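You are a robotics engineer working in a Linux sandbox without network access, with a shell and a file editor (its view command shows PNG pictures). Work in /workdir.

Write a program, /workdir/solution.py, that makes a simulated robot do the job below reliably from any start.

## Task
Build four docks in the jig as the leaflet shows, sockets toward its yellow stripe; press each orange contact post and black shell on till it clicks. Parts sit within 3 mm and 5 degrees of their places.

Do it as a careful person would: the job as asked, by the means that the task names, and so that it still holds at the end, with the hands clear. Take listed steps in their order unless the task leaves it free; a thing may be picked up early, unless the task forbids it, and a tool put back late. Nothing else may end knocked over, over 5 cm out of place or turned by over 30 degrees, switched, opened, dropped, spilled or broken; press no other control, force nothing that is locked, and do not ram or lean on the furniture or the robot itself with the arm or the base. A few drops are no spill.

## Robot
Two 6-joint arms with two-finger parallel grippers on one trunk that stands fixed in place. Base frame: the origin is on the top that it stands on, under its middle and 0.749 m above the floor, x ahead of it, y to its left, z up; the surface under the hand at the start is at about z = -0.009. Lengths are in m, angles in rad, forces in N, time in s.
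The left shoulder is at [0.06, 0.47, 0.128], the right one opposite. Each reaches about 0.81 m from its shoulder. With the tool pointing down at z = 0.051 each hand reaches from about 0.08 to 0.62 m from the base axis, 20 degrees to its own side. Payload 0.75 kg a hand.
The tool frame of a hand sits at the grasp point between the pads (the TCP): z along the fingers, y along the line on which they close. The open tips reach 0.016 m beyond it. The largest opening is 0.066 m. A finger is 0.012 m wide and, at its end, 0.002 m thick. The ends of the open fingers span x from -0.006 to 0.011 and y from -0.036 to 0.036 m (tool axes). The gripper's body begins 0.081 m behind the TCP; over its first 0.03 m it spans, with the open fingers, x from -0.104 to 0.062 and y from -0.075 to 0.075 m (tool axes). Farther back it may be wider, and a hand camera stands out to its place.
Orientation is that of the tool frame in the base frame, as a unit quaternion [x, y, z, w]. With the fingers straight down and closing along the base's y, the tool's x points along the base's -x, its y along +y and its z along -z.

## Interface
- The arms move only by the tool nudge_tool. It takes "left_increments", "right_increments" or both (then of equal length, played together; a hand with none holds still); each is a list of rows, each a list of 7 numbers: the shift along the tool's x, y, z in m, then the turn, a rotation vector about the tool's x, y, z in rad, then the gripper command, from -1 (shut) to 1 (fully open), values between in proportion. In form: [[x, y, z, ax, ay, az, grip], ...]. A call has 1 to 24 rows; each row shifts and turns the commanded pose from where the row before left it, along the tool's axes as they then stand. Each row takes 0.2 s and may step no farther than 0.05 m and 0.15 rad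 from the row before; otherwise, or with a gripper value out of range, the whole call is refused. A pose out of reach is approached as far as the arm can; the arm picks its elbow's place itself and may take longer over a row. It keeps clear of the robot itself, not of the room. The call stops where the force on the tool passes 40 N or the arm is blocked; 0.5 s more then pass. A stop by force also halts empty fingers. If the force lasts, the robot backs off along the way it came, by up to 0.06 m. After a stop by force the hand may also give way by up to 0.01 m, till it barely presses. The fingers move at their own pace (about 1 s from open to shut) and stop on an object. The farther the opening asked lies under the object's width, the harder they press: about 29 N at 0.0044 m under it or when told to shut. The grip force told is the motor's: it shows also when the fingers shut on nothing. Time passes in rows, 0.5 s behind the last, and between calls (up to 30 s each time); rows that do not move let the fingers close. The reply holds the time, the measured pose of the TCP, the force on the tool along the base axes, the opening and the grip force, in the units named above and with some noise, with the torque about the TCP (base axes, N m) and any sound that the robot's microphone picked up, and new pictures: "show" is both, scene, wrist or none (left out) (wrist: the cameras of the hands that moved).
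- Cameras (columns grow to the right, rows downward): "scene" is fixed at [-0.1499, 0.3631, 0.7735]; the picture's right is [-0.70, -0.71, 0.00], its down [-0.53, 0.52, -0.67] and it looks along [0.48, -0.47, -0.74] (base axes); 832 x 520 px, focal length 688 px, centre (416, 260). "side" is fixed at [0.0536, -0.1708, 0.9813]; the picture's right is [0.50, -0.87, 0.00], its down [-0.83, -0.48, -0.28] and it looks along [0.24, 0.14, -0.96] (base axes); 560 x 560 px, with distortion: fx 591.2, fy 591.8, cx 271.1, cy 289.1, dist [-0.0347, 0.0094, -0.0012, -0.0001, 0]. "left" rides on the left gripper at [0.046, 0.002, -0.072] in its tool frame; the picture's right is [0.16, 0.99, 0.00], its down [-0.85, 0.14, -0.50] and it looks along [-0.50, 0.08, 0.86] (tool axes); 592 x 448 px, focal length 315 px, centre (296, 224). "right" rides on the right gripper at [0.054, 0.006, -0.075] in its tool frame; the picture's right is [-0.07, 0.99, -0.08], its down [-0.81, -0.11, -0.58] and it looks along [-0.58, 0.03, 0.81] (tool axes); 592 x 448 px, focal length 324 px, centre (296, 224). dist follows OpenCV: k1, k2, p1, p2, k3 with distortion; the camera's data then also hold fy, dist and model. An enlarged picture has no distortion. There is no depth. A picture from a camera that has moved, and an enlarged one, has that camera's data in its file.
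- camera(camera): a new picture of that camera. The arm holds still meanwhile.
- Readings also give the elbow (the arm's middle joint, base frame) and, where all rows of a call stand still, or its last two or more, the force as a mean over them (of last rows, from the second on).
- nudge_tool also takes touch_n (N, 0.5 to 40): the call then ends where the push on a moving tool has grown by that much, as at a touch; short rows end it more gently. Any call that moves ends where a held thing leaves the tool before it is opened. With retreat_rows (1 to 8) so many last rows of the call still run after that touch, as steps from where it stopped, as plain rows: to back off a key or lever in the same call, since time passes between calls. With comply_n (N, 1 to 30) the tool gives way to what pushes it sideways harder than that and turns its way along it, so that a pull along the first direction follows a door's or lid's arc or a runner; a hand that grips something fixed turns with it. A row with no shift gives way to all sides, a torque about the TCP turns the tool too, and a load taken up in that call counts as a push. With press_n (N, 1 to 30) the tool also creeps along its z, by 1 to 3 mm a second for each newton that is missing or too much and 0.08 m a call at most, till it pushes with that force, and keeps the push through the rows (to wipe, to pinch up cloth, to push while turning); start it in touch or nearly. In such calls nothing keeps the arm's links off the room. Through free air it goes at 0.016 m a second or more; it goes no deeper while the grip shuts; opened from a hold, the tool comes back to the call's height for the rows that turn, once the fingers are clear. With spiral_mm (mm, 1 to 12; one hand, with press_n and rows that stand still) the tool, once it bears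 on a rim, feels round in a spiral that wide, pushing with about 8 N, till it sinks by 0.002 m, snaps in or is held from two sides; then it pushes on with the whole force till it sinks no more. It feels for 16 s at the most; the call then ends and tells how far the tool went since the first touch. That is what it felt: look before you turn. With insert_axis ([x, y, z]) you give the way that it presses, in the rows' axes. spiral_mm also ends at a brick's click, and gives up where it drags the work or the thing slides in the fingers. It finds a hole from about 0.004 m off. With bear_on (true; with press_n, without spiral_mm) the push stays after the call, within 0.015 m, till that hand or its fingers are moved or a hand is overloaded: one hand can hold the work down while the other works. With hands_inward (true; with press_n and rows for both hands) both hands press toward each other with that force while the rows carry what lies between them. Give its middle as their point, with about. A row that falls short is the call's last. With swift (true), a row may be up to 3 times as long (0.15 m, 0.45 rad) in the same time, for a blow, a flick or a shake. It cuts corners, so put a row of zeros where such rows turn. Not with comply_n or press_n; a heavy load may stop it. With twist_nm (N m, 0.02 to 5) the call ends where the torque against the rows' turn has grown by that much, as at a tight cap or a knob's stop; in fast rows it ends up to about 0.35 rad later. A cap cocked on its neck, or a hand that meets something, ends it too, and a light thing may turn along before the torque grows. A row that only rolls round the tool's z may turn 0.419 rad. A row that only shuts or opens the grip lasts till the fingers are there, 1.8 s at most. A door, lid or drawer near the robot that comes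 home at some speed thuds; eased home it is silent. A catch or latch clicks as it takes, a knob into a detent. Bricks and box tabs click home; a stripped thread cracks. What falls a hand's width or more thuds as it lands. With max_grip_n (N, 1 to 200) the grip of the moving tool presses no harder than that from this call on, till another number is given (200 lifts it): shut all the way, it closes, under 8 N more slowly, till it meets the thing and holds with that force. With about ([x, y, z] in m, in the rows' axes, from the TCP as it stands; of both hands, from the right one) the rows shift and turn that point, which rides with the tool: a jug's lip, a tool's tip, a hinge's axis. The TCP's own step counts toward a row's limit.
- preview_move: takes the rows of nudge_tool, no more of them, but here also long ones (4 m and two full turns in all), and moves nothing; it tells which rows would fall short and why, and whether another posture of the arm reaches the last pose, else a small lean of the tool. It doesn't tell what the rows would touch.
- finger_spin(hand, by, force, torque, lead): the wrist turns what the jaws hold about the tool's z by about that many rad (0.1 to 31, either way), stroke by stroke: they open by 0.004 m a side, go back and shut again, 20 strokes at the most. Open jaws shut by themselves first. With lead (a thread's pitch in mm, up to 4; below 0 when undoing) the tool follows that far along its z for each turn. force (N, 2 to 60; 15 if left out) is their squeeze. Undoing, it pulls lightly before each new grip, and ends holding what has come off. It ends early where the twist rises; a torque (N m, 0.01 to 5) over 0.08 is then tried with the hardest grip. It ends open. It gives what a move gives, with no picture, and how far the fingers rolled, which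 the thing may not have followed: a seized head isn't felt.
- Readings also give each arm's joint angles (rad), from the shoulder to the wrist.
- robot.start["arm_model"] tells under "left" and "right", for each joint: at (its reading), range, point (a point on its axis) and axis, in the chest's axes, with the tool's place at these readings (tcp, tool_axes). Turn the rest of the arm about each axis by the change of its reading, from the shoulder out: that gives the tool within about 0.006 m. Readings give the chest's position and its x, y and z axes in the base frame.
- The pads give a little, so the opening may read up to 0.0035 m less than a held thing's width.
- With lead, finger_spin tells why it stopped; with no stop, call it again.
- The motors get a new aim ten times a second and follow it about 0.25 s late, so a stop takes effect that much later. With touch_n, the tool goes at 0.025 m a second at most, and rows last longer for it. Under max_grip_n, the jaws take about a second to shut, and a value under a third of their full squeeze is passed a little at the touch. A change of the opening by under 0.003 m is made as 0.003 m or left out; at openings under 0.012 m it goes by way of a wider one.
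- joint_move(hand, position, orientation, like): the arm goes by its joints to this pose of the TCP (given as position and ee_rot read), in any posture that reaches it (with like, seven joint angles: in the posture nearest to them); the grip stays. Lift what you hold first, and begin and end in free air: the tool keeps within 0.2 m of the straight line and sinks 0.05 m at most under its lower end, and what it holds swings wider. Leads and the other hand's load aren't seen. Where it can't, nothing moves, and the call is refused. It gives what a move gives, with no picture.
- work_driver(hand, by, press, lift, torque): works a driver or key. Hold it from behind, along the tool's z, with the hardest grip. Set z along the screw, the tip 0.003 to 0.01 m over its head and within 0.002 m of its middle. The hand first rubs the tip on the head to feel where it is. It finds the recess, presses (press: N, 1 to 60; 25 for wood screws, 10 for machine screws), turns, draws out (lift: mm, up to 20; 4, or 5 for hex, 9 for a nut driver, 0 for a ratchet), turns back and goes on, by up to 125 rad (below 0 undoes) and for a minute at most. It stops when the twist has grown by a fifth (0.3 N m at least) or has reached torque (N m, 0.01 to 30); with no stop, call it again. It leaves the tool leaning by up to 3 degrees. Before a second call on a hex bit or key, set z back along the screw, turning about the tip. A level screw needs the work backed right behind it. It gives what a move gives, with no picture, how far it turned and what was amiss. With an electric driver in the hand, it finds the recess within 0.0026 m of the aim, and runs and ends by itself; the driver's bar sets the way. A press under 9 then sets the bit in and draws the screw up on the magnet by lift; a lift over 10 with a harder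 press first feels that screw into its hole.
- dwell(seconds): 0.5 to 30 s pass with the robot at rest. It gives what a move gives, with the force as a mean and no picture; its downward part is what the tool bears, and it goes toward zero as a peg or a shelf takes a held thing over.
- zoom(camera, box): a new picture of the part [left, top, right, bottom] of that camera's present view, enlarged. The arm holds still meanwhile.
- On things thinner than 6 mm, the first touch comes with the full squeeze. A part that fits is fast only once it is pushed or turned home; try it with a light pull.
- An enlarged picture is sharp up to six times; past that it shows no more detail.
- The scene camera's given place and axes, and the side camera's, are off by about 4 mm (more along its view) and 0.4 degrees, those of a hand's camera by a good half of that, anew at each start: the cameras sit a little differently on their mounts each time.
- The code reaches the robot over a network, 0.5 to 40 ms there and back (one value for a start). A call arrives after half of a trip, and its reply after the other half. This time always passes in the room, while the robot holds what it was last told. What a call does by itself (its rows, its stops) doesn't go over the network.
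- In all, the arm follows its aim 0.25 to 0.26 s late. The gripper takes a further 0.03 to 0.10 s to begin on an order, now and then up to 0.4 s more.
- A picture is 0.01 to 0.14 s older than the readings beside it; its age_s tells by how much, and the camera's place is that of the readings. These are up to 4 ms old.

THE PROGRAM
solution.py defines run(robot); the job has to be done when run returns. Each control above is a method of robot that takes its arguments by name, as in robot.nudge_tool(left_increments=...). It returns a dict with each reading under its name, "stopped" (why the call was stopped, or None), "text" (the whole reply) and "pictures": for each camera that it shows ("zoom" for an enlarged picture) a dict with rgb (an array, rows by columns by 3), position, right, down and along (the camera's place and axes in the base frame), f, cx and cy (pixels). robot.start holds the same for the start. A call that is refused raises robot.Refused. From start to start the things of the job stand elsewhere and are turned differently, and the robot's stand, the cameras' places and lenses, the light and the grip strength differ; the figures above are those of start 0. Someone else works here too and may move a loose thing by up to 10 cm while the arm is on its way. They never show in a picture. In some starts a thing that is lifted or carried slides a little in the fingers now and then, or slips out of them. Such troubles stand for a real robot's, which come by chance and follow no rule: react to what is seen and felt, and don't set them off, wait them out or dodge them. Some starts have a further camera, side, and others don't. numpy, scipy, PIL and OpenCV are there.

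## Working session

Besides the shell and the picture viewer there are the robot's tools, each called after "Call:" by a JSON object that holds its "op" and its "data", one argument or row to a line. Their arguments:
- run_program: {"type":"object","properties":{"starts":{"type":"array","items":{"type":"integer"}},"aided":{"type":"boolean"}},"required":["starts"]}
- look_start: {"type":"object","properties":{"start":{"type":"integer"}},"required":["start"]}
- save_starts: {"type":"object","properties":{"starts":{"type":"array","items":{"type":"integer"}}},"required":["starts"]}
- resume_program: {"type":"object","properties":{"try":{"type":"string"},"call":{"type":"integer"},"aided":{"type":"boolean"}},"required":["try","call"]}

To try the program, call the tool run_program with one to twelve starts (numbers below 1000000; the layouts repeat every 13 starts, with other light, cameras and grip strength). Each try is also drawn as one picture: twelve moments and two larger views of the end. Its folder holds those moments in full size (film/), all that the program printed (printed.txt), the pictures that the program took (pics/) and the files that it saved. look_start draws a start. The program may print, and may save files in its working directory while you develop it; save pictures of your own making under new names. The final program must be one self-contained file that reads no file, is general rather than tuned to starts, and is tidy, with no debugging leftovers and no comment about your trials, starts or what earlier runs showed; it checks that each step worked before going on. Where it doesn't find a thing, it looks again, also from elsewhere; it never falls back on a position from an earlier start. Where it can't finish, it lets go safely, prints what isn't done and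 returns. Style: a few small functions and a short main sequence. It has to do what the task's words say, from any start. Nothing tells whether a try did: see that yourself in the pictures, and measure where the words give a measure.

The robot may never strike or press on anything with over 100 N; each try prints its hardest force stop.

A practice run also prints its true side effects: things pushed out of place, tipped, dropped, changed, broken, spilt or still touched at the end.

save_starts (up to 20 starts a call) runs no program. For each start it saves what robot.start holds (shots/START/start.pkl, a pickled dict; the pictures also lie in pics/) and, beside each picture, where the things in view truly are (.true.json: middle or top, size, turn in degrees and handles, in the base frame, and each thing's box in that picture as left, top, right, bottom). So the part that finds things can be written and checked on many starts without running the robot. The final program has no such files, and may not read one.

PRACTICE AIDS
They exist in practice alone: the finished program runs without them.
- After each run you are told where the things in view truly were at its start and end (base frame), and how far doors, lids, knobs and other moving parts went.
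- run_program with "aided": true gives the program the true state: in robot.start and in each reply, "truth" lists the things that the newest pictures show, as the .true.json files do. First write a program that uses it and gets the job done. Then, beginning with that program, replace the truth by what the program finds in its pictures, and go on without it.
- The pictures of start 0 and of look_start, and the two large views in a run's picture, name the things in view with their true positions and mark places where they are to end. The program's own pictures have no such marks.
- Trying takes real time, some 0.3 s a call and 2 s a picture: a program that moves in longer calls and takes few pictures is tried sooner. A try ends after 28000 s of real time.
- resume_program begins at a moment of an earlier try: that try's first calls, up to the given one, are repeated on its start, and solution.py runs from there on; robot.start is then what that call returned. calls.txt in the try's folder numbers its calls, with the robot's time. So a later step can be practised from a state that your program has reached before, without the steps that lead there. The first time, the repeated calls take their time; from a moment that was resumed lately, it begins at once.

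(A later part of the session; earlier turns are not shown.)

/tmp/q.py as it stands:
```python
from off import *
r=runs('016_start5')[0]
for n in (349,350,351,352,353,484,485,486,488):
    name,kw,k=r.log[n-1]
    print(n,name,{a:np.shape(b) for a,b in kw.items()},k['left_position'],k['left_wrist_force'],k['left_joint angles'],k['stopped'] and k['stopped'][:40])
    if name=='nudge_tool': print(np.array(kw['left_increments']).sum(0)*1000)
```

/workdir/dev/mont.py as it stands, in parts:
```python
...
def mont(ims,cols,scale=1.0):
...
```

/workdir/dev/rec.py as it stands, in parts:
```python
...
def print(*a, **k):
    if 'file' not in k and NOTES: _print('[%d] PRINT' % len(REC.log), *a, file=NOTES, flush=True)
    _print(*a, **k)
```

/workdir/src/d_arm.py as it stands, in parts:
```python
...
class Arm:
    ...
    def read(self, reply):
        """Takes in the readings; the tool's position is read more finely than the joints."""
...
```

```bash
cd /workdir; cat src/d_arm.py; ls runs/030_start209 runs/030_start209/film; ls runs/030_start209/pics | wc -l; head -5 runs/030_start209/calls.txt | cut -c1-250
```

```text
# ---------------------------------------------------------------- arms

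TIPS = pose(np.diag([-1, 1, -1]), (4.48, 0, 15.24))   # the hand's frame in the robot's tool frame
JOINTS = [0, 1, 3, 4, 5, 6]                           # the readings that are real joints
STIFFNESS = np.array([43, 265, 200, 10, 37, 10])      # of each joint, in N m per rad
WIDE, RELEASE = 66, 6                                 # the fingers' full opening, and how far they open to let go
JOINT_SETS = sorted((np.flatnonzero(used) for used in itertools.product((0, 1), repeat=6) if any(used)),
                    key=lambda used: np.array([5, 4, 5, 1, 1, 1])[used].sum())   # the finest movers first


class Trouble(Exception):
    """A step did not go as planned."""


def angle_about(axis, start, end):
    return np.arctan2(np.linalg.det([axis, start, end]), start @ end - (start @ axis) * (end @ axis))


class Chain:
    """The links and joints of an arm as the robot describes them, in the base frame."""

    def __init__(self, model, chest):
        self.at, self.limits, points, axes = (np.array(model[key])[JOINTS] for key in ("at", "range", "point", "axis"))
        self.points, self.axes = (points + chest) * 1e3, unit(axes)
        self.home = frame_from(model["tool_axes"], np.add(model["tcp"], chest)) @ TIPS

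    def links(self, angles):
        frames = [np.eye(4)]
        for axis, point, change in zip(self.axes, self.points, angles - self.at):
            rot = cv2.Rodrigues(axis * change)[0]
            frames.append(frames[-1] @ pose(rot, point - rot @ point))
        return frames

    def hand(self, angles):
        return self.links(angles)[-1] @ self.home

    def levers(self, angles):
        """How fast each joint lifts the hand's weight, in m per rad."""
        frames = self.links(angles)
        weight = apply(frames[-1] @ self.home, (20, 0, 135))
        return np.array([np.linalg.det([(frame[:3, :3] @ axis)[:2], (weight - apply(frame, point))[:2]])
                         for frame, axis, point in zip(frames, self.axes, self.points)]) / 1e3

    def angles(self, hand):
        """The elbow-up joint angles for a pose of the hand, or None if it is too far."""
        def spun(joint, change):
            return cv2.Rodrigues(self.axes[joint] * change)[0]
        motion, axes = hand @ inv(self.home), self.axes
        upper, lower = self.points[2] - self.points[1], self.points[4] - self.points[2]
        wrist = apply(motion, self.points[4]) - self.points[1]
        bend = (wrist @ wrist - upper @ upper - lower @ lower) / (2 * norm(upper) * norm(lower))
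        if abs(bend) > 1:
            return None
        waist = angle_about(axes[0], upper + lower, wrist)
        elbow = np.arccos(bend) - angle_about(axes[2], upper, lower)
        shoulder = angle_about(axes[1], upper + spun(2, elbow) @ lower, spun(0, -waist) @ wrist)
        rest = (spun(0, waist) @ spun(1, shoulder) @ spun(2, elbow)).T @ motion[:3, :3]
        pitch = np.arccos(np.clip(axes[3] @ rest @ axes[5], -1, 1)) - self.at[4]
        roll = angle_about(axes[3], spun(4, pitch) @ axes[5], rest @ axes[5])
        twist = angle_about(axes[5], axes[4], (spun(3, roll) @ spun(4, pitch)).T @ rest @ axes[4])
        return (self.at + (waist, shoulder, elbow, roll, pitch, twist) + np.pi) % (2 * np.pi) - np.pi


class Arm:
    """An arm with its camera. Once it is calibrated, its poses are in the jig's frame."""

    def __init__(self, robot, name):
        self.robot, self.name, self.side = robot, name, 1 if name == "left" else -1
        self.chain = Chain(robot.start["arm_model"][name], (0, 0, robot.start["chest position"][2]))
        self.lens = robot.start["pictures"][name]
        self.mount = inv(self.chain.home) @ frame_from([self.lens[key] for key in ("right", "down", "along")],
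                                                       self.lens["position"])
        self.base, self.offsets, self.sag = np.eye(4), np.zeros(6), np.zeros(6)
        self.trim = np.eye(4)                                      # a correction that holds near the present pose
        self.grey = np.full(3, 90.0)                               # the tray's colour in this camera
        self.lag = np.array([0, 28, 0, 0, 0, 0]) / 1e3            # the middle of each joint's dead band
        self.friction = np.array([2.7, 20, 7.5, 3, 4.5, 3]) / 1e3  # and half its width
        self.opening, self.aim, self.clicked = WIDE, None, False
        self.read(robot.start)

    def ask(self, control, **details):
        try:
            return getattr(self.robot, control)(**details)
        except self.robot.Refused as refusal:
            raise Trouble(f"the robot refused: {refusal}") from refusal

    def read(self, reply):
        """Takes in the readings; the tool's position is read more finely than the joints."""
        self.reply, self.width = reply, reply[self.name + "_width"] * 1e3
        angles = np.array(reply[self.name + "_joint angles"])[JOINTS]
        place, *nudged = ((self.chain.hand(angles + step) @ inv(TIPS))[:3, 3] for step in np.eye(7, 6, -1) / 1e3)
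        rates, miss = nudged - place, np.array(reply[self.name + "_position"]) * 1e3 - place
        self.angles = angles + rates @ np.linalg.solve(rates.T @ rates + 0.02 * np.eye(3), miss) / 1e3
        self.clicked |= any(sound in str(reply.get("heard")) for sound in ("snap", "click"))

    @property
    def hand(self):
        return self.hand_at(self.angles)

    @property
    def force(self):
        return norm(self.reply[self.name + "_wrist_force"])

    @property
    def holding(self):
        return self.opening == 0 and self.width > 4

    def bend(self, angles):
        """How far the joints truly stand from their readings."""
        return self.offsets + self.sag * self.chain.levers(angles)

    def hand_at(self, angles):
        return self.trim @ self.base @ self.chain.hand(angles + self.bend(angles))

    def angles_for(self, hand, margin=0.0):
        """The joint readings at which the hand truly has this pose, or None if it is out of reach."""
        angles = self.chain.angles(inv(self.trim @ self.base) @ hand)
        if angles is None:
            return None
        angles = angles - self.bend(angles - self.offsets)
        outward = np.array([np.cos(angles[0]), -self.side * np.sin(angles[0]), 0])
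        elbow = self.chain.points[1] + 300 * np.sin(angles[1]) * outward
        room = np.r_[angles - self.chain.limits[:, 0] - 0.04, self.chain.limits[:, 1] - angles - 0.04,
                     angles[2] - 0.19, angles[4] - 0.34, (WALL - apply(self.base, elbow)[0]) / 150]
        return angles if room.min() > margin else None

    def reaches(self, *hands):
        return all(self.angles_for(hand, 0.08) is not None for hand in hands)

    def eased(self, hand, point=None):
        """The pose, leaning about its tips or another point as far as the arm's reach needs."""
        point = hand[:3, 3] if point is None else point
        across = unit(np.cross(point - apply(self.base, self.chain.points[1]), (0, 0, 1)))
        for lean in sorted(range(-40, 60, 4), key=abs):
            leaning = shift(*point) @ turn(*across * lean * DEG) @ shift(*-point) @ hand
            if self.reaches(leaning):
                return leaning
        raise Trouble(f"a place is out of the {self.name} arm's reach")

    def jump(self, hand):
        """Goes through free air to a pose in the base frame, which also makes the motors' aim known."""
        tool, aim = hand @ inv(TIPS), self.chain.angles(hand)
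        self.read(self.ask("joint_move", hand=self.name, position=(tool[:3, 3] / 1e3).tolist(),
                           orientation=Rotation.from_matrix(tool[:3, :3]).as_quat().tolist(),
                           like=np.insert(aim, 2, 0).tolist()))
        self.aim = aim

    def play(self, aims, **details):
        """Gives the motors these aims, in rows that are short enough."""
        aims = [row for last, aim in zip([self.aim, *aims], aims)
                for row in np.linspace(last, aim, 2 + int(abs(aim - last) @ (13, 13, 11, 7, 7, 7)))[1:]]
        tools = [self.chain.hand(aim) @ inv(TIPS) for aim in (self.aim, *aims)]
        steps = [between(np.eye(4), inv(last) @ tool) for last, tool in zip(tools, tools[1:])]
        rows = [np.r_[step[:3] / 1e3, step[3:], 2 * self.opening / WIDE - 1].tolist() for step in steps]
        for first in range(0, len(rows), 24):
            self.read(self.ask("nudge_tool", **{self.name + "_increments": rows[first:first + 24]}, **details))
            if self.reply["stopped"] or "out of reach" in self.reply["text"]:
                self.aim = self.angles
                raise Trouble(f"the {self.name} arm stopped: {self.reply['stopped'] or 'out of reach'}")
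        self.aim = aims[-1]

    def grip(self, opening, force=200):
        self.opening = min(opening, WIDE)
        self.play([self.aim] * 4, max_grip_n=force)

    def aim_for(self, angles, ways):
        """The aim that brings the joints to these angles when they come moving these ways."""
        droop = np.array([0, 0.075, 0, 0, 0, 0]) * self.chain.levers(angles)
        return angles + self.lag + droop + ways * self.friction

    def follow(self, path, learn=True):
        """Leads the joints along a path against their friction, and learns from where they end."""
        start, steps = self.angles, np.diff([self.angles, *path], axis=0)
        ways = np.clip(steps / 1e-4, -1, 1)
        aims = [self.aim_for(start, 0.7 * ways[0]), *map(self.aim_for, path, ways)]
        self.play([*aims[len(path) == 1:], aims[-1]])
        if learn:
            whole = (path[-1] - self.angles) * abs(ways[-1])
            miss = np.clip(whole, -0.008, 0.008)
            if len(path) > 20:   # a long path ends in free air, where a large miss is not due to a touch
                self.lag += 0.4 * (whole - miss)
            stuck = (abs(self.angles - start) < 7e-4) & (miss * ways[-1] > 0)
            miss += 2e-3 * ways[-1] * stuck
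            self.lag += 0.3 * miss
            self.friction += 0.06 * miss * ways[-1]

    def trace(self, way, goal, pace, learn=True):
        """Leads the tips along a way to a pose, at pace mm a row and slower at both ends."""
        start, end = self.angles, self.angles_for(goal)
        if end is None:
            raise Trouble(f"a pose is out of the {self.name} arm's reach")
        length, path = lengths(way)[-1], []
        rows = int(1.6 * max(length / pace, abs(end - start).sum() / 0.1)) + 3
        shares = (1 - np.cos(np.linspace(0, np.pi, rows)[1:-1])) / 2
        for share, place in zip(shares, along(way, shares * length)):
            hand = pose(self.hand_at(start + share * (end - start))[:3, :3], place)
            angles = self.angles_for(hand, -0.03)
            path.append(self.angles_for(self.eased(hand)) if angles is None else angles)
        self.follow([*path, end], learn)

    def go(self, goal, pace=30.0, learn=True):
        self.trace(np.array([self.hand[:3, 3], goal[:3, 3]]), goal, pace, learn)

    def lift(self, height):
        self.go(self.eased(shift(z=height - self.hand[2, 3]) @ self.hand), pace=4)

    def withdraw(self):
        """Frees the fingers and lifts them clear."""
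        self.grip(max(self.opening, self.width + RELEASE * self.holding))
        self.lift(max(60, self.hand[2, 3] + 10))
        self.jump(self.chain.hand(self.angles))

    def rates(self, point):
        """How each joint moves a frame that rides with the hand."""
        return np.transpose([between(self.hand @ point, self.hand_at(self.angles + step) @ point) * 1e3
                             for step in np.eye(6) / 1e3])

    def settle(self, goal, slack, point=np.eye(4)):
        """Nudges as few and as fine joints as will do, till a frame in the hand is within slack of its goal."""
        misses = []
        for leeway in np.linspace(1, 1.6, 14):
            miss = between(self.hand @ point, goal @ point) / slack
            misses.append(miss)
            if abs(miss).max() < leeway or (len(misses) > 4 and np.max(misses[-5:], 0)[2] < -1):
                break
            rates, step = self.rates(point) / np.array(slack)[:, None], np.zeros(6)
            for joints in JOINT_SETS:
                change = np.linalg.lstsq(rates[:, joints], miss)[0]
                if abs(rates[:, joints] @ change - miss).max() < 0.8:
                    break
            step[joints] = change
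            self.follow([self.angles + step * min(1, 0.04 / abs(step).max())])

    def push(self, force):
        """Bears straight down with about so many N from where the hand is; 0 lets the arm go slack."""
        levers = -self.rates(np.eye(4))[2] / 1e3
        aim = self.aim_for(self.angles, np.clip(force * levers, -1, 1)) + force * levers / STIFFNESS
        self.play([*np.linspace(self.aim, aim, 4)[1:], aim])

    def view_of(self, picture):
        return View(picture, self.hand @ self.mount, [(finger_shape(self.width + 2.5), self.hand)])

    def look(self, points=None, margin=0.0):
        """A new picture, enlarged on these points and so many mm around them."""
        if points is None:
            return self.view_of(self.ask("camera", camera=self.name)["pictures"][self.name])
        whole = self.view_of(self.lens)
        pixels, rim = whole.pixels(points), margin * whole.per_mm(np.mean(points, 0))
        low, high = np.clip([pixels.min(0) - rim, pixels.max(0) + rim], 0, whole.size)
        half = whole.size * max(1 / 6, *((high - low) / whole.size)) / 2
        middle = np.clip((low + high) / 2, half, whole.size - half)
        frame = np.r_[middle - half, middle + half].round().astype(int).tolist()
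        return self.view_of(self.ask("zoom", camera=self.name, box=frame)["pictures"]["zoom"])

    def facing(self, target, distance, yaw=0.0, tilt=(0.0, 0.0)):
        """The pose that has a place in the clear part of the picture."""
        sight = apply(self.mount, distance * np.array([0, -np.sin(23 * DEG), np.cos(23 * DEG)]))
        return self.eased(shift(*target) @ turn(*tilt) @ turn(z=np.pi / 2 + yaw) @ shift(*-sight), np.array(target))

    def rest(self):
        """The pose, in the base frame, in which the hand is out of the way."""
        return shift(260, self.side * 430, 190)
runs/030_start209:
calls.txt
film
film.png
pics
printed.txt
solution.py

runs/030_start209/film:
00_0s.png
01_93s.png
02_205s.png
03_329s.png
04_645s.png
05_1004s.png
06_1376s.png
07_1886s.png
08_2575s.png
09_3009s.png
10_3513s.png
11_4073s.png
1332
1 1.7 s joint_move
2 3.5 s joint_move
3 8.9 s nudge_tool
4 14.3 s nudge_tool
5 17.0 s nudge_tool
```

```bash
cd /workdir; cat dev/build.sh; cat dev/mont.py; ls runs/030_start209/pics | sed -n '1,10p;100,110p'; df -h /workdir | tail -1
```

```text
#!/bin/bash
# usage: build.sh [dev files...]
cd /workdir; cat src/*.py > solution.py
for f in "$@"; do cat dev/$f.py >> solution.py; done
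python -c "import ast;ast.parse(open('/workdir/solution.py').read())"; wc -l solution.py
import sys,cv2,numpy as np
def mont(ims,cols,scale=1.0):
    ims=[cv2.imread(i) if isinstance(i,str) else i for i in ims]
    if scale!=1: ims=[cv2.resize(i,None,fx=scale,fy=scale,interpolation=cv2.INTER_AREA if scale<1 else cv2.INTER_CUBIC) for i in ims]
    h=max(i.shape[0] for i in ims);w=max(i.shape[1] for i in ims)
    rows=(len(ims)+cols-1)//cols
    o=np.zeros((rows*h,cols*w,3),np.uint8)
    for k,i in enumerate(ims):
        o[k//cols*h:k//cols*h+i.shape[0],k%cols*w:k%cols*w+i.shape[1]]=i
    return o
if __name__=='__main__':
    cv2.imwrite(sys.argv[1],mont(sys.argv[4:],int(sys.argv[2]),float(sys.argv[3])))
000_left.json
000_left.png
000_right.json
000_right.png
000_scene.json
000_scene.png
000_side.json
000_side.png
008_left.json
008_left.png
1038_zoom.png
1039_zoom.json
1039_zoom.png
103_zoom.json
103_zoom.png
1045_left.json
1045_left.png
1046_zoom.json
1046_zoom.png
104_zoom.json
104_zoom.png
/dev/vda        252G   13G   69G  16% /
```

```bash
cd /workdir/runs/030_start209; awk '$1>150 && $1<480' calls.txt | awk '{printf "%s:%s:%s ", $1, int($2), substr($4,1,3)} END{print ""}' | fold -w 220; grep -v -E "s (nudge_tool|zoom|camera|joint_move)$" calls.txt | head
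```

```text
151:374:zoo 152:380:nud 153:386:nud 154:391:nud 155:394:nud 156:394:joi 157:400:nud 158:405:nud 159:405:cam 160:405:zoo 161:407:zoo 162:413:nud 163:419:nud 164:420:nud 165:420:joi 166:426:nud 167:431:nud 168:431:cam 169:
431:zoo 170:435:nud 171:437:nud 172:437:zoo 173:440:nud 174:440:zoo 175:443:nud 176:444:nud 177:445:nud 178:446:nud 179:448:nud 180:450:nud 181:451:nud 182:453:nud 183:455:nud 184:455:zoo 185:457:nud 186:462:nud 187:463:
nud 188:463:zoo 189:465:nud 190:466:zoo 191:467:nud 192:468:nud 193:469:nud 194:469:zoo 195:471:nud 196:471:zoo 197:473:nud 198:475:nud 199:479:nud 200:479:zoo 201:485:nud 202:487:nud 203:487:cam 204:487:zoo 205:493:nud 
206:495:nud 207:495:zoo 208:498:nud 209:498:zoo 210:500:nud 211:501:nud 212:502:nud 213:503:nud 214:504:nud 215:507:nud 216:508:nud 217:510:nud 218:510:zoo 219:512:nud 220:517:nud 221:518:nud 222:520:nud 223:520:zoo 224:
522:nud 225:522:zoo 226:523:nud 227:523:zoo 228:528:nud 229:528:zoo 230:530:nud 231:531:nud 232:534:nud 233:534:zoo 234:547:nud 235:549:nud 236:549:cam 237:549:zoo 238:559:nud 239:561:nud 240:562:nud 241:562:zoo 242:565:
nud 243:566:nud 244:566:zoo 245:568:nud 246:569:nud 247:571:nud 248:573:nud 249:574:nud 250:576:nud 251:576:zoo 252:578:nud 253:582:nud 254:583:nud 255:583:zoo 256:585:nud 257:585:zoo 258:586:nud 259:587:nud 260:587:zoo 
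261:592:nud 262:592:zoo 263:593:nud 264:595:nud 265:598:nud 266:598:zoo 267:604:nud 268:609:nud 269:609:cam 270:609:zoo 271:614:nud 272:615:nud 273:615:zoo 274:619:nud 275:619:zoo 276:622:nud 277:623:nud 278:624:nud 279:
625:nud 280:626:nud 281:627:nud 282:628:nud 283:629:nud 284:630:nud 285:631:nud 286:633:nud 287:635:nud 288:637:nud 289:637:zoo 290:639:nud 291:645:nud 292:650:nud 293:652:nud 294:653:nud 295:654:zoo 296:656:nud 297:656:
zoo 298:658:nud 299:659:nud 300:660:nud 301:661:nud 302:662:nud 303:662:nud 304:663:nud 305:664:nud 306:664:zoo 307:666:nud 308:666:zoo 309:669:nud 310:669:zoo 311:672:nud 312:673:nud 313:674:nud 314:676:nud 315:677:nud 
316:679:nud 317:682:nud 318:683:nud 319:686:nud 320:687:nud 321:690:nud 322:691:nud 323:693:nud 324:695:nud 325:697:nud 326:699:nud 327:700:joi 328:705:nud 329:706:nud 330:706:cam 331:707:zoo 332:708:zoo 333:709:zoo 334:
712:nud 335:712:cam 336:712:zoo 337:715:nud 338:715:cam 339:715:zoo 340:717:zoo 341:718:zoo 342:719:zoo 343:720:zoo 344:727:nud 345:728:nud 346:728:cam 347:728:zoo 348:728:zoo 349:729:zoo 350:729:zoo 351:729:zoo 352:729:
zoo 353:730:zoo 354:730:zoo 355:730:zoo 356:730:zoo 357:731:zoo 358:731:zoo 359:737:nud 360:740:nud 361:740:cam 362:740:zoo 363:741:zoo 364:741:zoo 365:742:zoo 366:743:zoo 367:744:zoo 368:745:zoo 369:746:zoo 370:746:zoo 
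371:747:zoo 372:753:nud 373:753:cam 374:753:zoo 375:754:zoo 376:754:zoo 377:754:zoo 378:755:zoo 379:755:zoo 380:755:zoo 381:755:zoo 382:762:nud 383:765:nud 384:766:joi 385:771:nud 386:776:nud 387:780:nud 388:780:cam 389:
780:zoo 390:781:zoo 391:782:zoo 392:782:zoo 393:782:zoo 394:788:nud 395:791:nud 396:791:cam 397:791:zoo 398:792:zoo 399:793:zoo 400:798:nud 401:798:cam 402:798:zoo 403:799:zoo 404:800:zoo 405:807:nud 406:809:nud 407:809:
joi 408:815:nud 409:820:nud 410:823:nud 411:823:cam 412:824:zoo 413:824:zoo 414:825:zoo 415:825:zoo 416:826:zoo 417:827:zoo 418:828:zoo 419:834:nud 420:834:cam 421:834:zoo 422:835:zoo 423:836:zoo 424:837:zoo 425:838:zoo 
426:840:zoo 427:840:zoo 428:841:zoo 429:855:nud 430:857:nud 431:858:joi 432:864:nud 433:864:cam 434:865:zoo 435:866:zoo 436:867:zoo 437:869:zoo 438:872:nud 439:872:cam 440:872:zoo 441:873:zoo 442:875:zoo 443:881:nud 444:
881:cam 445:881:zoo 446:882:zoo 447:883:zoo 448:896:nud 449:898:nud 450:899:joi 451:904:nud 452:905:cam 453:905:zoo 454:906:zoo 455:907:zoo 456:909:zoo 457:912:nud 458:912:cam 459:912:zoo 460:914:zoo 461:915:zoo 462:921:
nud 463:921:cam 464:922:zoo 465:922:zoo 466:923:zoo 467:924:zoo 468:937:nud 469:940:nud 470:941:joi 471:946:nud 472:946:cam 473:947:zoo 474:948:zoo 475:950:zoo 476:953:nud 477:953:cam 478:953:zoo 479:954:zoo 
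```

```bash
cd /workdir/runs/030_start209/pics; python ../../../dev/mont.py /tmp/m.png 3 0.75 275_zoom.png 289_zoom.png 295_zoom.png 297_zoom.png 306_zoom.png 308_zoom.png 310_zoom.png 330_left.png 333_zoom.png 336_zoom.png 337_left.png 338_left.png 2>&1 | tail -1 || true; ls | grep -E "^3[0-4][0-9]_.*png" | tr '\n' ' '
```

```text
302_zoom.png 304_zoom.png 308_zoom.png 312_left.png 313_zoom.png 316_zoom.png 318_zoom.png 332_zoom.png 339_zoom.png 341_zoom.png 
```

```bash
cd /workdir/dev; cat > bycall.py <<'E'
import sys,os,re,cv2
from mont import mont
def pics(run):
    d=f'/workdir/runs/{run}'
    calls=[int(l.split()[0]) for l in open(d+'/calls.txt') if l.split()[-1] in('zoom','camera')]
    fs=sorted((f for f in os.listdir(d+'/pics') if f.endswith('.png') and not f.startswith('000_')),key=lambda f:int(f.split('_')[0]))
    if len(calls)!=len(fs): print('mismatch',len(calls),len(fs))
    return {c:d+'/pics/'+f for c,f in zip(calls,fs)}
if __name__=='__main__':
    p=pics(sys.argv[1]); ims=[]
    for c in sys.argv[4:]:
        im=cv2.imread(p[int(c)]); im=cv2.resize(im,(592,448)); cv2.putText(im,c,(5,25),0,0.9,(0,255,255),2); ims.append(im)
    cv2.imwrite('/tmp/m.png',mont(ims,int(sys.argv[2]),float(sys.argv[3])))
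E
python bycall.py 030_start209 3 0.8 275 289 295 297 306 308 310 330 331 333 336 338
```

```text
(no output)
```

View /tmp/m.png

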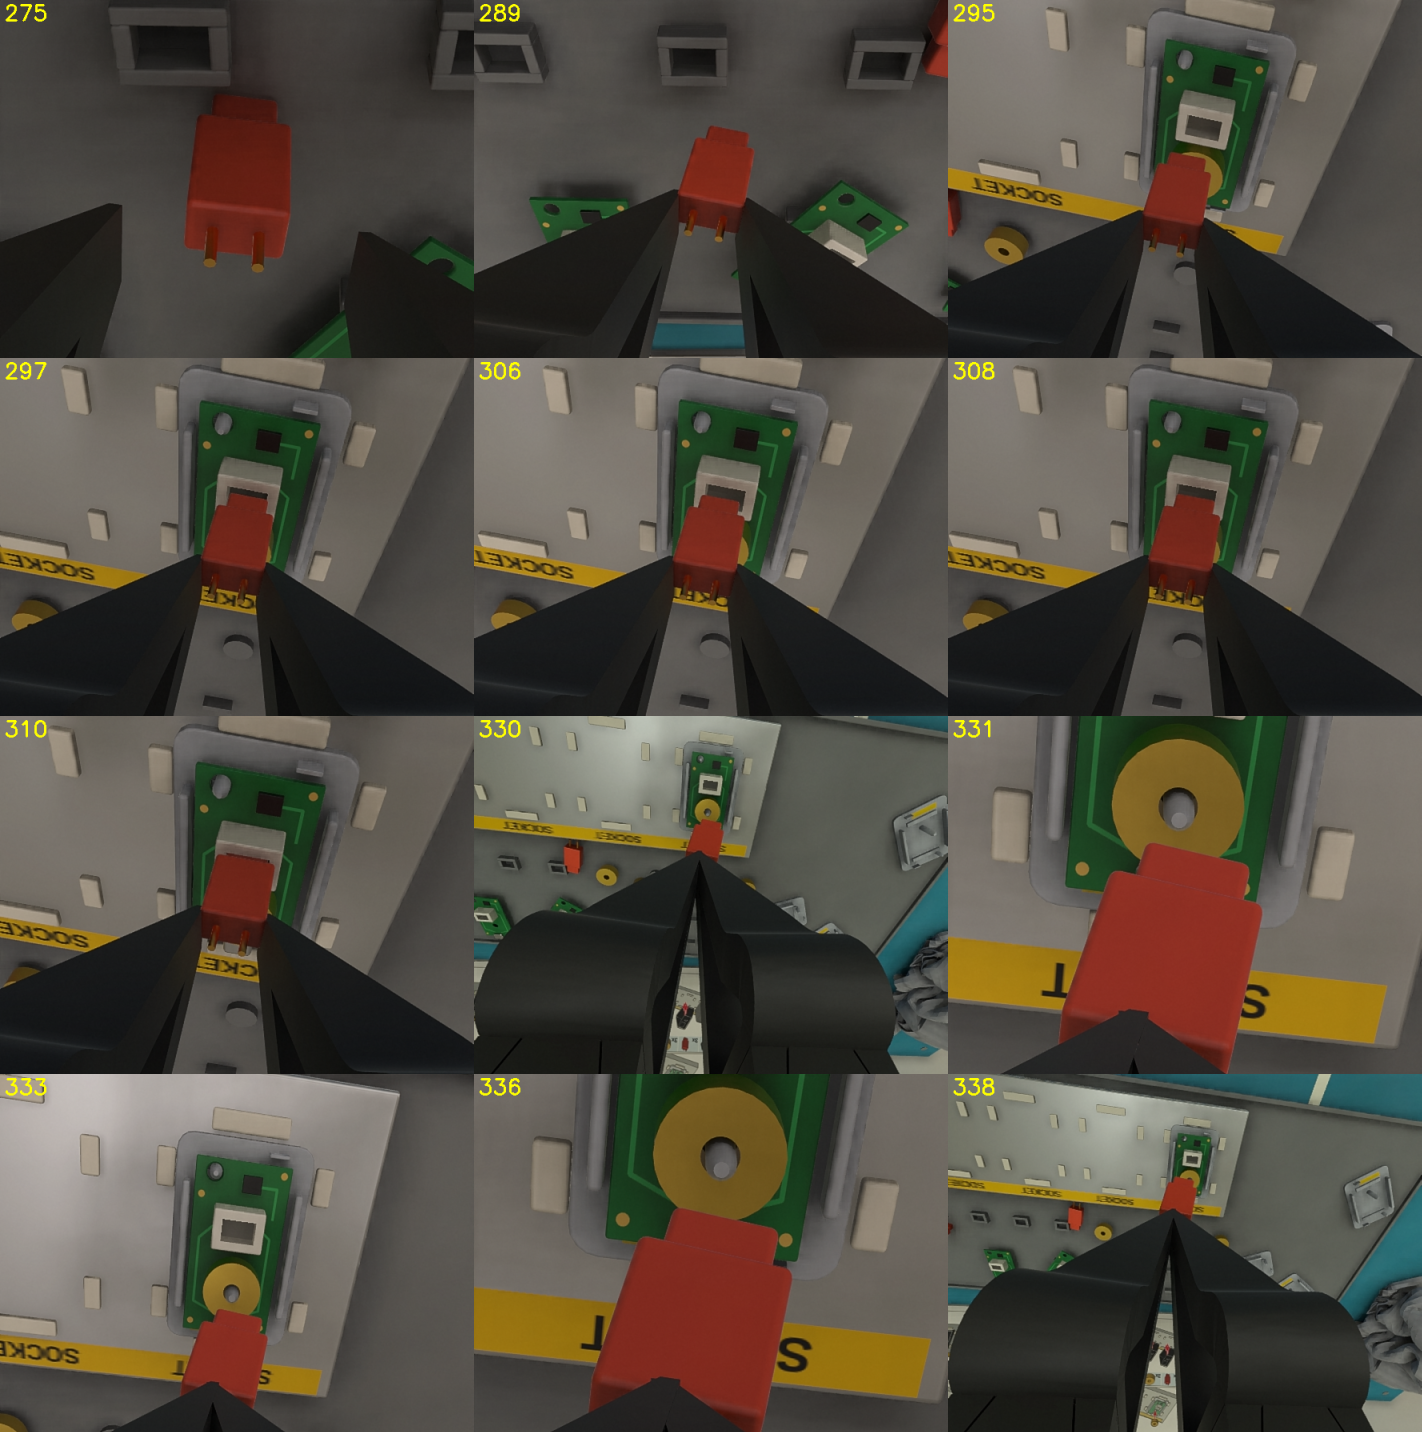

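```bash
cd /workdir; cat dev/rec.py | head -120; grep -l "press_on_top" runs/*/notes.txt 2>/dev/null | head -30; grep -h "did not click" runs/*/printed.txt | sort | uniq -c; grep -l "did not click" runs/*/printed.txt
```

```text
# ================================================================ DEV
import pickle, time, traceback
np.set_printoptions(precision=2, suppress=True, linewidth=220)
class Recorder:
    def __init__(s, robot):
        s.robot = robot; s.start = robot.start; s.Refused = robot.Refused; s.log = []; s.real = 0
    def __getattr__(s, name):
        def call(**kw):
            t = time.time()
            try: r = getattr(s.robot, name)(**kw)
            except s.Refused as e:
                note('REFUSED', name, e); s.log.append((name, kw, dict(refused=str(e)))); raise
            s.real += time.time() - t
            k = dict(r); k['pictures'] = {c: {a: b for a, b in p.items() if a != 'rgb'} for c, p in r.get('pictures', {}).items()}
            s.log.append((name, kw, k)); return r
        return call
REC = None; NOTES = None; DATA = []
def note(*a):
    print('[%d]' % len(REC.log), *[('%.2f' % x) if isinstance(x, (float, np.floating)) else x for x in a], file=NOTES, flush=True)
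def pp(T):
    return '(%.1f %.1f %.1f | %.1f %.1f %.1f)' % (*T[:3, 3], *Rotation.from_matrix(T[:3, :3]).as_euler('xyz', degrees=True))
def dd(d): return np.r_[d[:3], d[3:] / DEG]
_follow = Arm.follow
def follow(s, path, *a, **k):
    q0, lag, fr = s.angles, s.lag.copy(), s.friction.copy()
    _follow(s, path, *a, **k)
    DATA.append(dict(k='follow', n=len(REC.log), h=s.name, q0=q0, goal=path[-1], prev=([q0] + list(path))[-2], q=s.angles, aim=s.aim, lag=lag, fr=fr, rows=len(path), lev=s.chain.levers(s.angles)))
Arm.follow = follow
_main = globals().get('run')
def run(robot):
    global REC, NOTES
    REC = Recorder(robot); NOTES = NOTES or open('notes.txt', 'w'); t = time.time()
    try: (globals().get('main') or _main)(REC)
    except Exception: print(traceback.format_exc()[-1500:])
    finally:
        if type(robot).__name__ != 'Replay': pickle.dump(dict(start=robot.start, log=REC.log, data=DATA), open('rec.pkl', 'wb'))
_view_of = Arm.view_of
def view_of(s, p):
    v = _view_of(s, p); v.n = len(REC.log); v.arm = s.name; v.width = s.width
    if p is not s.lens: DATA.append(dict(k='view', n=v.n, h=s.name, cam=v.camera, hand=s.hand, w=s.width, grey=s.grey))
    return v
Arm.view_of = view_of
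_identify = identify
def identify(bench, arm, kind, place):
    FINDS.clear(); r = _identify(bench, arm, kind, place)
    if r: LAST[0] = min(FINDS, key=lambda f: norm(between(f[0], r.pose)[3:]) + (norm(f[0][:2, 3] - r.pose[:2, 3]) > 12))
    DATA.append(dict(k='identify', n=len(REC.log), kind=kind.name, place=place, scale=bench.scale, grey=arm.grey, res=LAST[0], ok=r is not None, parts=[(p.kind.name, p.pose) for p in bench.parts]))
    note('  identify', kind.name, pp(LAST[0][0]), LAST[0][1], 'ok' if r else 'NO'); return r
LAST = [None]; _find = View.find
def find(s, *a, **k):
    LAST[0] = _find(s, *a, **k); FINDS[:] = FINDS[-1:] + LAST; return LAST[0]
FINDS = []
View.find = find
import os, resource
class _P(pickle.Pickler):
    def persistent_id(s, o):
        if o is REC: return 'robot'
        if isinstance(o, Kind): return 'kind ' + o.name
        if isinstance(o, type) and o.__name__ in ('Arm', 'Chain', 'Part', 'Shape', 'Bench'): return o.__name__
def checkpoint(bench, tag='', **extra):
    with open('state_%d.pkl' % len(REC.log), 'wb') as f:
        pickle.dump(bench.scale, f); _P(f).dump((dict(arms=bench.arms, loose=bench.loose, docks=bench.docks, busy=bench.busy, tried=bench.tried, clicks=bench.clicks), extra))
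    note('CHECKPOINT', tag)
def restore(path=None):
    f = open(path or open('/workdir/dev/resume.txt').read().strip(), 'rb'); scale = pickle.load(f)
    g = globals(); keep = g['Arm'], g['calibrate']; g['Arm'] = lambda *a: None; g['calibrate'] = lambda a: scale
    kinds = kinds_of_parts(scale)
    class U(pickle.Unpickler):
        def persistent_load(s, k):
            return REC if k == 'robot' else keep[0] if k == 'Arm' else [x for x in kinds if x.name == k[5:]][0] if k.startswith('kind ') else g[k]
    d, extra = U(f).load(); arms = list(d['arms']); g['Arm'] = lambda *a: arms.pop(0)
    b = Bench(REC); g['Arm'], g['calibrate'] = keep; b.__dict__.update(d); b.kinds = kinds
    for a in b.arms:
        if a.name + '_width' in REC.start:
            old = a.hand; a.read(REC.start); note('restored', a.name, dd(between(old, a.hand)))
    return b, extra
def tracker(fn, held):
    def call(bench, view, part, *a):
        guess = part.pose; FITS.clear(); r = fn(bench, view, part, *a)
        if held: LAST[0] = [x for x in FITS if x[0] is part.pose][0]
        DATA.append(dict(k='track', n=view.n, kind=part.kind.name, guess=guess, scale=bench.scale, res=LAST[0], cam=view.camera, args=(a[:2], held), parts=[(p.kind.name, p.pose) for p in bench.parts if p is not part and norm(p.middle - part.middle) < 130]))
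        if not QUIET or not r: note('  held' if held else '  track', part.kind.name, pp(LAST[0][0]), LAST[0][1], 'moved', ds(between(guess, LAST[0][0])))
        SC.append(LAST[0][1]); return r
    return call
track, track_held = tracker(track, None), tracker(track_held, True)
import collections
FITS = collections.deque(maxlen=200); _fit = View.fit
def fit(s, *a, **k):
    FITS.append(_fit(s, *a, **k)); return FITS[-1]
View.fit = fit
QUIET = False; SC = []
def ds(d): return '[%.2f %.2f %.2f|%.1f %.1f %.1f]' % tuple(dd(d))
def fz(arm): return 'F(%.0f %.0f %.0f)' % tuple(arm.reply[arm.name + '_wrist_force'])
_sight_nest = sight_nest
def sight_nest(bench, arm, view, nest, cover=()):
    cam = view.camera
    try: _sight_nest(bench, arm, view, nest, cover)
    finally:
        SC.append(LAST[0][1]); DATA.append(dict(k='track', n=view.n, kind='jig', res=LAST[0], cam=cam))
        if not QUIET: note('  jig', pp(LAST[0][0]), LAST[0][1])
_miss = Hold.miss
def miss(s, nest):
    global QUIET
    QUIET = True; SC.clear(); h = s.held
    try: r = _miss(s, nest)
    finally: QUIET = False
    N = s.bench.nests[nest]
    note('  miss', ds(r), 'sc', *SC, 'goal', ds(between(s.move.goal, s.goal)), 'trim', ds(between(N, s.arm.trim @ N)), 'slid %.1f' % norm((h - s.held)[:3, 3]), fz(s.arm))
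    DATA.append(dict(k='miss', n=len(REC.log), kind=s.part.kind.name, miss=r, h=s.arm.name, hand=s.arm.hand, q=s.arm.angles)); return r
Hold.miss = miss
_push = Arm.push
def push(s, force):
    H = s.hand; _push(s, force); note('  push', force, fz(s), ds(between(H, s.hand)), s.reply.get('heard') or '')
Arm.push = push
_plan = plan
def plan(bench, parts, nest):
    t = time.process_time(); m = _plan(bench, parts, nest)
      1 Setback: a post did not click.
      1 Setback: a shell did not click.
runs/029_start114/printed.txt
runs/030_start209/printed.txt
```

```bash
cd /workdir/dev; cat y5.py; cat q.py; cat mr.py; cat ed.py
```

```text
import re,glob,sys,numpy as np,collections
np.set_printoptions(precision=2,suppress=True,linewidth=200)
D=collections.defaultdict(list)
for f in sorted(glob.glob('/workdir/runs/%s/notes.txt'%sys.argv[1])):
    for blk in open(f).read().split('CHECKPOINT')[1:]:
        T=[[float(x) for x in m.replace('|',' ').split()] for m in re.findall(r'trim \[([^\]]*)\]',blk)]
        if T:
            T=np.array(T);k=blk.split()[0];D[k].append(T)
            if abs(T[:,3:5]).max()>2.0: print(f.split('/')[-2],k,re.search(r'\[(\d+)\]',blk).group(1),len(T),T[:,3][:12],T[-1,4], 'SETBACK' if 'Setback' in blk else '')
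for k,v in D.items():
    print(k,len(v),'n',np.mean([len(t) for t in v]).round(1),'first x',np.percentile([t[0,3] for t in v],[2,16,50,84,98]),'last x',np.percentile([t[-1,3] for t in v],[2,16,50,84,98]),'last y',np.percentile([t[-1,4] for t in v],[2,16,50,84,98]))
from off import *
r=runs(sys.argv[1])[0]
for n in range(int(sys.argv[2]),int(sys.argv[3])+1):
    name,kw,k=r.log[n-1]
    if name=='nudge_tool':
        h=list(kw)[0].split('_')[0];R=np.array(kw[h+'_increments'])
        print(n,h[0],len(R),'sum',(R.sum(0)[:6]*1000).round(1),'g%.1f'%((R[-1,6]+1)*33),'pos',np.array(k[h+'_position'])*1000,'F',k[h+'_wrist_force'],'w%.1f'%(k[h+'_width']*1000),k[h+'_grasp_force'],k.get('heard') or '',(k['stopped'] or '')[:70])
    else: print(n,name)
def set_up(robot):
    return restore()[0]
def _p(f): return '/workdir/'+(f if '/' in f else 'src/'+f+'.py')
def sub(f,a,b):
    f=_p(f);s=open(f).read();assert a in s,a;open(f,'w').write(s.replace(a,b))
def cut(f,a,b,new):
    f=_p(f);s=open(f).read();i=s.index(a);j=s.index(b,i+1) if b else len(s);open(f,'w').write(s[:i]+new+s[j:])
```

```bash
cd /workdir/dev; cat > y6.py <<'E'
import re,glob,sys,collections
C=collections.Counter()
for f in sorted(glob.glob('/workdir/runs/0[12]*/notes.txt')):
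    for blk in open(f).read().split('CHECKPOINT')[1:]:
        k=blk.split()[0]
        if k not in('post','shell'): continue
        P=[(int(a),tuple(map(int,F.split())),float(d.replace('|',' ').split()[2]),h.strip()) for a,F,d,h in re.findall(r'push (\d+) F\(([^)]*)\) \[([^\]]*)\](.*)',blk) if int(a)>0]
        if not P: continue
        n6=sum(p[0]==6 for p in P)
        C[k,n6,P[-1][0],bool(P[-1][3])]+=1
        if n6>1 or (k=='post' and P[-1][0]>=18): print(f.split('/')[-2],k,' '.join('%d:%d,%.1f%s'%(p[0],sum(x*x for x in p[1])**.5,p[2],'!'*bool(p[3])) for p in P))
for k in sorted(C): print(k,C[k])
E
python y6.py; sed -n 120,200p rec.py
```

```text
016_start3 post 6:5,-5.6 9:19,-0.1 12:21,-0.2 15:26,-0.1 18:26,-0.2 21:31,-0.2 24:32,-0.5 27:29,-2.0 30:27,-2.6
016_start5 post 6:22,-0.3 9:28,-0.2 12:30,-0.6 15:33,-0.6 18:34,-1.1 21:36,-1.9
021_start0 post 6:15,-0.1 9:17,-0.1 12:19,-0.0 15:22,0.0 18:22,-0.0 21:27,-1.6!
021_start5 post 6:12,0.0 9:14,-0.1 12:18,-0.1 15:25,-0.1 18:27,-0.1 21:29,-0.5 24:30,-0.5 27:27,-2.4 30:32,-1.3 33:25,-12.2
022_start10 shell 6:13,-0.2 9:16,-0.3 12:21,-0.1 15:23,-0.4 18:26,0.1 21:23,-1.4 6:14,-0.0 9:17,-0.3 12:20,0.2 15:23,-0.0 18:26,-1.0 21:30,-0.2 24:33,-1.2 27:39,-0.4
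022_start4 shell 6:16,-0.1 9:19,-0.1 12:23,-0.0 15:27,-0.3 18:29,-0.5 21:33,-0.3 6:18,-0.2 9:23,-0.1 12:25,-1.0 15:29,-0.3 18:34,-0.3 21:37,-0.3 24:37,-1.0!
022_start4 shell 6:9,-0.1 9:12,-0.2 12:18,-0.1 15:20,-0.0 18:28,-0.1 21:31,-0.1 6:11,-1.1!
025_start29 shell 6:9,-1.5 9:15,-0.6 12:21,0.0 15:24,-0.0 18:23,-0.1 21:26,-0.1 6:14,-0.1 9:17,-0.1 12:14,-0.7!
025_start32 post 6:14,-0.1 9:17,0.1 12:16,-0.0 15:22,-0.0 18:24,-1.7!
025_start34 post 6:13,-0.5 9:17,0.3 12:18,-0.0 15:19,-0.1 18:26,-1.7!
025_start36 post 6:9,-0.1 9:11,-0.1 12:13,0.0 15:23,-0.1 18:16,0.1 21:29,-1.7!
025_start36 post 6:12,-0.3 9:15,-0.2 12:20,0.4 15:22,-0.0 18:20,-1.7!
025_start36 post 6:16,-0.1 9:16,-0.6 12:20,0.4 15:20,-0.1 18:24,-1.7!
026_start26 post 6:15,-0.2 9:16,0.1 12:19,-0.6 15:18,0.5 18:22,-0.1 21:28,-1.4!
026_start28 shell 6:13,-0.7 9:16,-0.5 12:25,0.1 15:27,-0.9 18:31,-0.5 21:35,-0.0 6:18,-0.0 9:19,-0.2 12:24,-0.3 15:27,-0.2 18:31,-0.2 21:32,-0.4 24:36,-0.2
026_start33 post 6:8,-0.3 9:18,-0.3 12:19,0.3 15:22,0.0 18:23,-1.2!
026_start33 post 6:15,-0.3 9:17,-0.1 12:20,-0.1 15:19,0.2 18:20,-0.2 21:18,-0.1 6:16,-0.0 9:19,-0.1 12:21,0.0 15:23,-0.3 18:25,0.1 21:28,-0.0 24:35,0.0 27:37,-1.2
026_start45 post 6:14,0.0 9:12,-0.4 12:15,0.1 15:21,-0.0 18:22,-0.1 21:26,-1.7!
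028_start101 post 6:8,-0.1 9:10,-0.1 12:21,-0.1 15:17,0.0 18:25,-1.7!
028_start101 post 6:15,-0.7 9:17,0.4 12:20,-0.1 15:21,-0.1 18:24,-1.5!
028_start102 post 6:9,0.0 9:17,-0.1 12:23,-0.1 15:24,-0.1 18:20,-1.6!
028_start103 post 6:13,-0.7 9:19,0.4 12:20,-0.1 15:24,-0.0 18:20,-0.9!
028_start103 post 6:15,-0.1 9:17,-0.7 12:17,0.4 15:18,0.0 18:26,-0.1 21:26,-1.5!
028_start108 post 6:8,-0.3 9:17,-0.5 12:20,0.5 15:20,-0.2 18:24,-1.4!
028_start108 post 6:15,-0.5 9:15,-0.2 12:18,0.4 15:23,0.0 18:23,0.1 21:29,-1.7!
029_start110 post 6:14,-0.1 9:19,-0.1 12:20,-0.3 15:21,-0.1 18:22,-1.6!
029_start110 post 6:7,-0.2 9:17,-0.5 12:19,0.4 15:23,0.0 18:23,-1.7!
029_start111 post 6:16,0.0 9:17,-0.4 12:20,0.5 15:24,-0.3 18:23,-1.6!
029_start112 post 6:14,-0.5 9:18,0.0 12:17,0.1 15:22,-0.1 18:23,-1.4!
029_start114 shell 6:15,-0.4 9:18,0.3 12:20,-0.9 15:22,-0.2 18:29,-0.0 21:28,-0.3 6:11,-0.2 9:17,-0.3 12:19,-0.4 15:23,-0.1 18:28,0.0 21:30,-0.1 24:35,-0.0
029_start116 post 6:10,-0.4 9:20,0.3 12:15,0.2 15:24,0.0 18:21,-0.1 21:27,-0.4
029_start117 post 6:17,-0.2 9:19,-0.1 12:14,0.0 15:18,0.0 18:20,-0.0 21:27,-1.6!
029_start117 post 6:7,-0.3 9:16,-0.4 12:18,0.5 15:23,-0.2 18:23,-1.4!
('post', 1, 6, True) 29
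('post', 1, 9, True) 50
('post', 1, 12, True) 48
('post', 1, 15, True) 23
('post', 1, 18, True) 15
('post', 1, 21, False) 2
('post', 1, 21, True) 7
('post', 1, 30, False) 1
('post', 1, 33, False) 1
('post', 2, 27, False) 1
('shell', 1, 6, True) 4
('shell', 1, 9, True) 34
('shell', 1, 12, True) 64
('shell', 1, 15, True) 53
('shell', 1, 18, True) 19
('shell', 1, 21, True) 2
('shell', 2, 6, True) 1
('shell', 2, 12, True) 1
('shell', 2, 24, False) 2
('shell', 2, 24, True) 1
('shell', 2, 27, False) 1
    t = time.process_time(); m = _plan(bench, parts, nest)
    note('PLAN', m.part.kind.name, nest, m.cost, m.arm.name, pp(m.part.pose), 'grip', pp(m.grip.hand), 'to', pp(m.goal), 'spare %.0f' % (m.opening - m.grip.width), 'cpu %.1f' % (time.process_time() - t), 'lag', (m.arm.lag * 1e3).round()); return m
_advance = advance
def advance(bench, nest):
    name = (bench.lacking(nest) or bench.kinds)[0].name
    checkpoint(bench, '%s nest %d %s' % (name, nest, [sum(p.kind is k for p in bench.parts) for k in bench.kinds]))
    if os.path.exists('/workdir/dev/STOP'): raise RuntimeError('stop file')
    TRIES.append((name, nest))
    if TRIES.count(TRIES[-1]) > 9: raise RuntimeError('too many tries')
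    return _advance(bench, nest)
_refit = refit
def refit(bench, view, part, cover=()):
    ok = _refit(bench, view, part, cover); r = FITS[-1]; SC.append(r[1])
    DATA.append(dict(k='refit', n=view.n, kind=part.kind.name, res=r, cam=view.camera, guess=part.pose))
    if not ok or (not QUIET and r[1] != 0.5): note('  refit', part.kind.name, pp(r[0]), r[1])
    return ok
_plan_aside = plan_aside
def plan_aside(bench, part, nest):
    m = _plan_aside(bench, part, nest); note('ASIDE', m.part.kind.name, m.cost, m.arm.name, pp(m.part.pose), 'to', pp(m.goal)); return m
import warnings; warnings.filterwarnings('ignore', 'Gimbal')
TRIES = []
_inspect = inspect
def inspect(bench, arm, part, nest):
    try: _inspect(bench, arm, part, nest)
    finally:
        d = min((between(bench.nests[nest] @ s, LAST[0][0]) for s in part.kind.seats), key=lambda d: norm(d[3:]))
        DATA.append(dict(k='inspect', n=len(REC.log), kind=part.kind.name, off=d, score=LAST[0][1])); note('  inspect', ds(d))
_settle = Arm.settle
def settle(s, goal, slack, point=np.eye(4)):
    n = len(REC.log); _settle(s, goal, slack, point)
    DATA.append(dict(k='settle', n=len(REC.log), steps=len(REC.log) - n, slack=slack, miss=between(s.hand @ point, goal @ point), q=s.angles))
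Arm.settle = settle
_grip = Arm.grip
def grip(s, opening, force=200):
    _grip(s, opening, force); note('  grip %.1f got %.1f' % (opening, s.width), pp(s.hand))
Arm.grip = grip
_print = print
def print(*a, **k):
    if 'file' not in k and NOTES: _print('[%d] PRINT' % len(REC.log), *a, file=NOTES, flush=True)
    _print(*a, **k)
```

```bash
cd /workdir; cp solution.py solution_030.py; cat > solution.py <<'E'
def run(robot):
    s = robot.start
    print({k: s[k] for k in s if k.startswith("left") or k in ("heard", "stopped")})
    raise RuntimeError("readings only")
E
```

```text
(no output)
```

Call:
{"op": "resume_program", "data": {
  "try": "030_start209",
  "call": 310
}}

```text
start 209: the program crashed; ended at 670 s after 0 calls; force stops 0; side effects: new post is still touched; picture: runs/031_start209/film.png
truly, at the start (base frame, m): base plate middle [0.248, 0.194, 0.013], turned -99.0 degrees; circuit board middle [0.399, 0.103, 0.015], turned -87.0 degrees; ring weight middle [0.33, 0.149, 0.011], turned -87.0 degrees; base plate middle [0.253, 0.291, 0.013], turned 132.0 degrees; circuit board middle [0.403, 0.035, 0.015], turned -87.0 degrees; ring weight middle [0.332, 0.105, 0.011], turned -87.0 degrees; base plate middle [0.366, 0.195, 0.013], turned -152.0 degrees; circuit board middle [0.401, -0.031, 0.015], turned -122.0 degrees; ring weight middle [0.348, 0.049, 0.007], turned -50.0 degrees; base plate middle [0.395, 0.271, 0.013], turned 147.0 degrees; circuit board middle [0.41, -0.101, 0.015], turned -87.0 degrees; ring weight middle [0.337, 0.019, 0.011], turned -87.0 degrees; contact post middle [0.324, -0.011, 0.008], turned -97.0 degrees; dock shell middle [0.266, -0.223, 0.024], turned 81.0 degrees; contact post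 middle [0.354, -0.059, 0.02], turned 86.0 degrees; dock shell middle [0.276, -0.308, 0.024], turned -113.0 degrees
truly, at the end (base frame, m): base plate middle [0.246, 0.097, 0.026], turned -87.0 degrees; circuit board middle [0.248, 0.097, 0.027], turned -87.0 degrees; ring weight middle [0.33, 0.149, 0.011], turned -87.0 degrees; base plate middle [0.253, 0.291, 0.013], turned 132.0 degrees; circuit board middle [0.403, 0.035, 0.015], turned -87.0 degrees; ring weight middle [0.256, 0.097, 0.027], turned -84.0 degrees; base plate middle [0.366, 0.194, 0.013], turned -152.0 degrees; circuit board middle [0.401, -0.031, 0.015], turned -122.0 degrees; ring weight middle [0.348, 0.049, 0.007], turned -50.0 degrees; base plate middle [0.395, 0.271, 0.013], turned 147.0 degrees; circuit board middle [0.41, -0.101, 0.015], turned -87.0 degrees; ring weight middle [0.337, 0.018, 0.011], turned -87.0 degrees; contact post middle [0.324, -0.011, 0.008], turned -97.0 degrees; dock shell middle [0.266, -0.223, 0.024], turned 81.0 degrees; contact post middle [0.239, 0.096, 0.042], turned 92.0 degrees; dock shell middle [0.276, -0.308, 0.024], turned -113.0 degrees
{'stopped': None, 'left_position': [0.2389, 0.0979, 0.0642], 'left_ee_rot': [-0.055, 0.987, -0.06, 0.137], 'left_wrist_force': [-1.1, 3.2, 9.7], 'left_moment': [0.31, 0.12, 0.06], 'left_width': 0.0123, 'left_grasp_force': 22.6, 'left_joint angles': [1.232, 0.194, 0.0, 1.925, -0.305, 0.852, 1.525], 'left_elbow': [0.0989, 0.361, 0.4109]}
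Traceback (most recent call last):
  File "solution.py", line 4, in run
    raise RuntimeError("readings only")
RuntimeError: readings only
```

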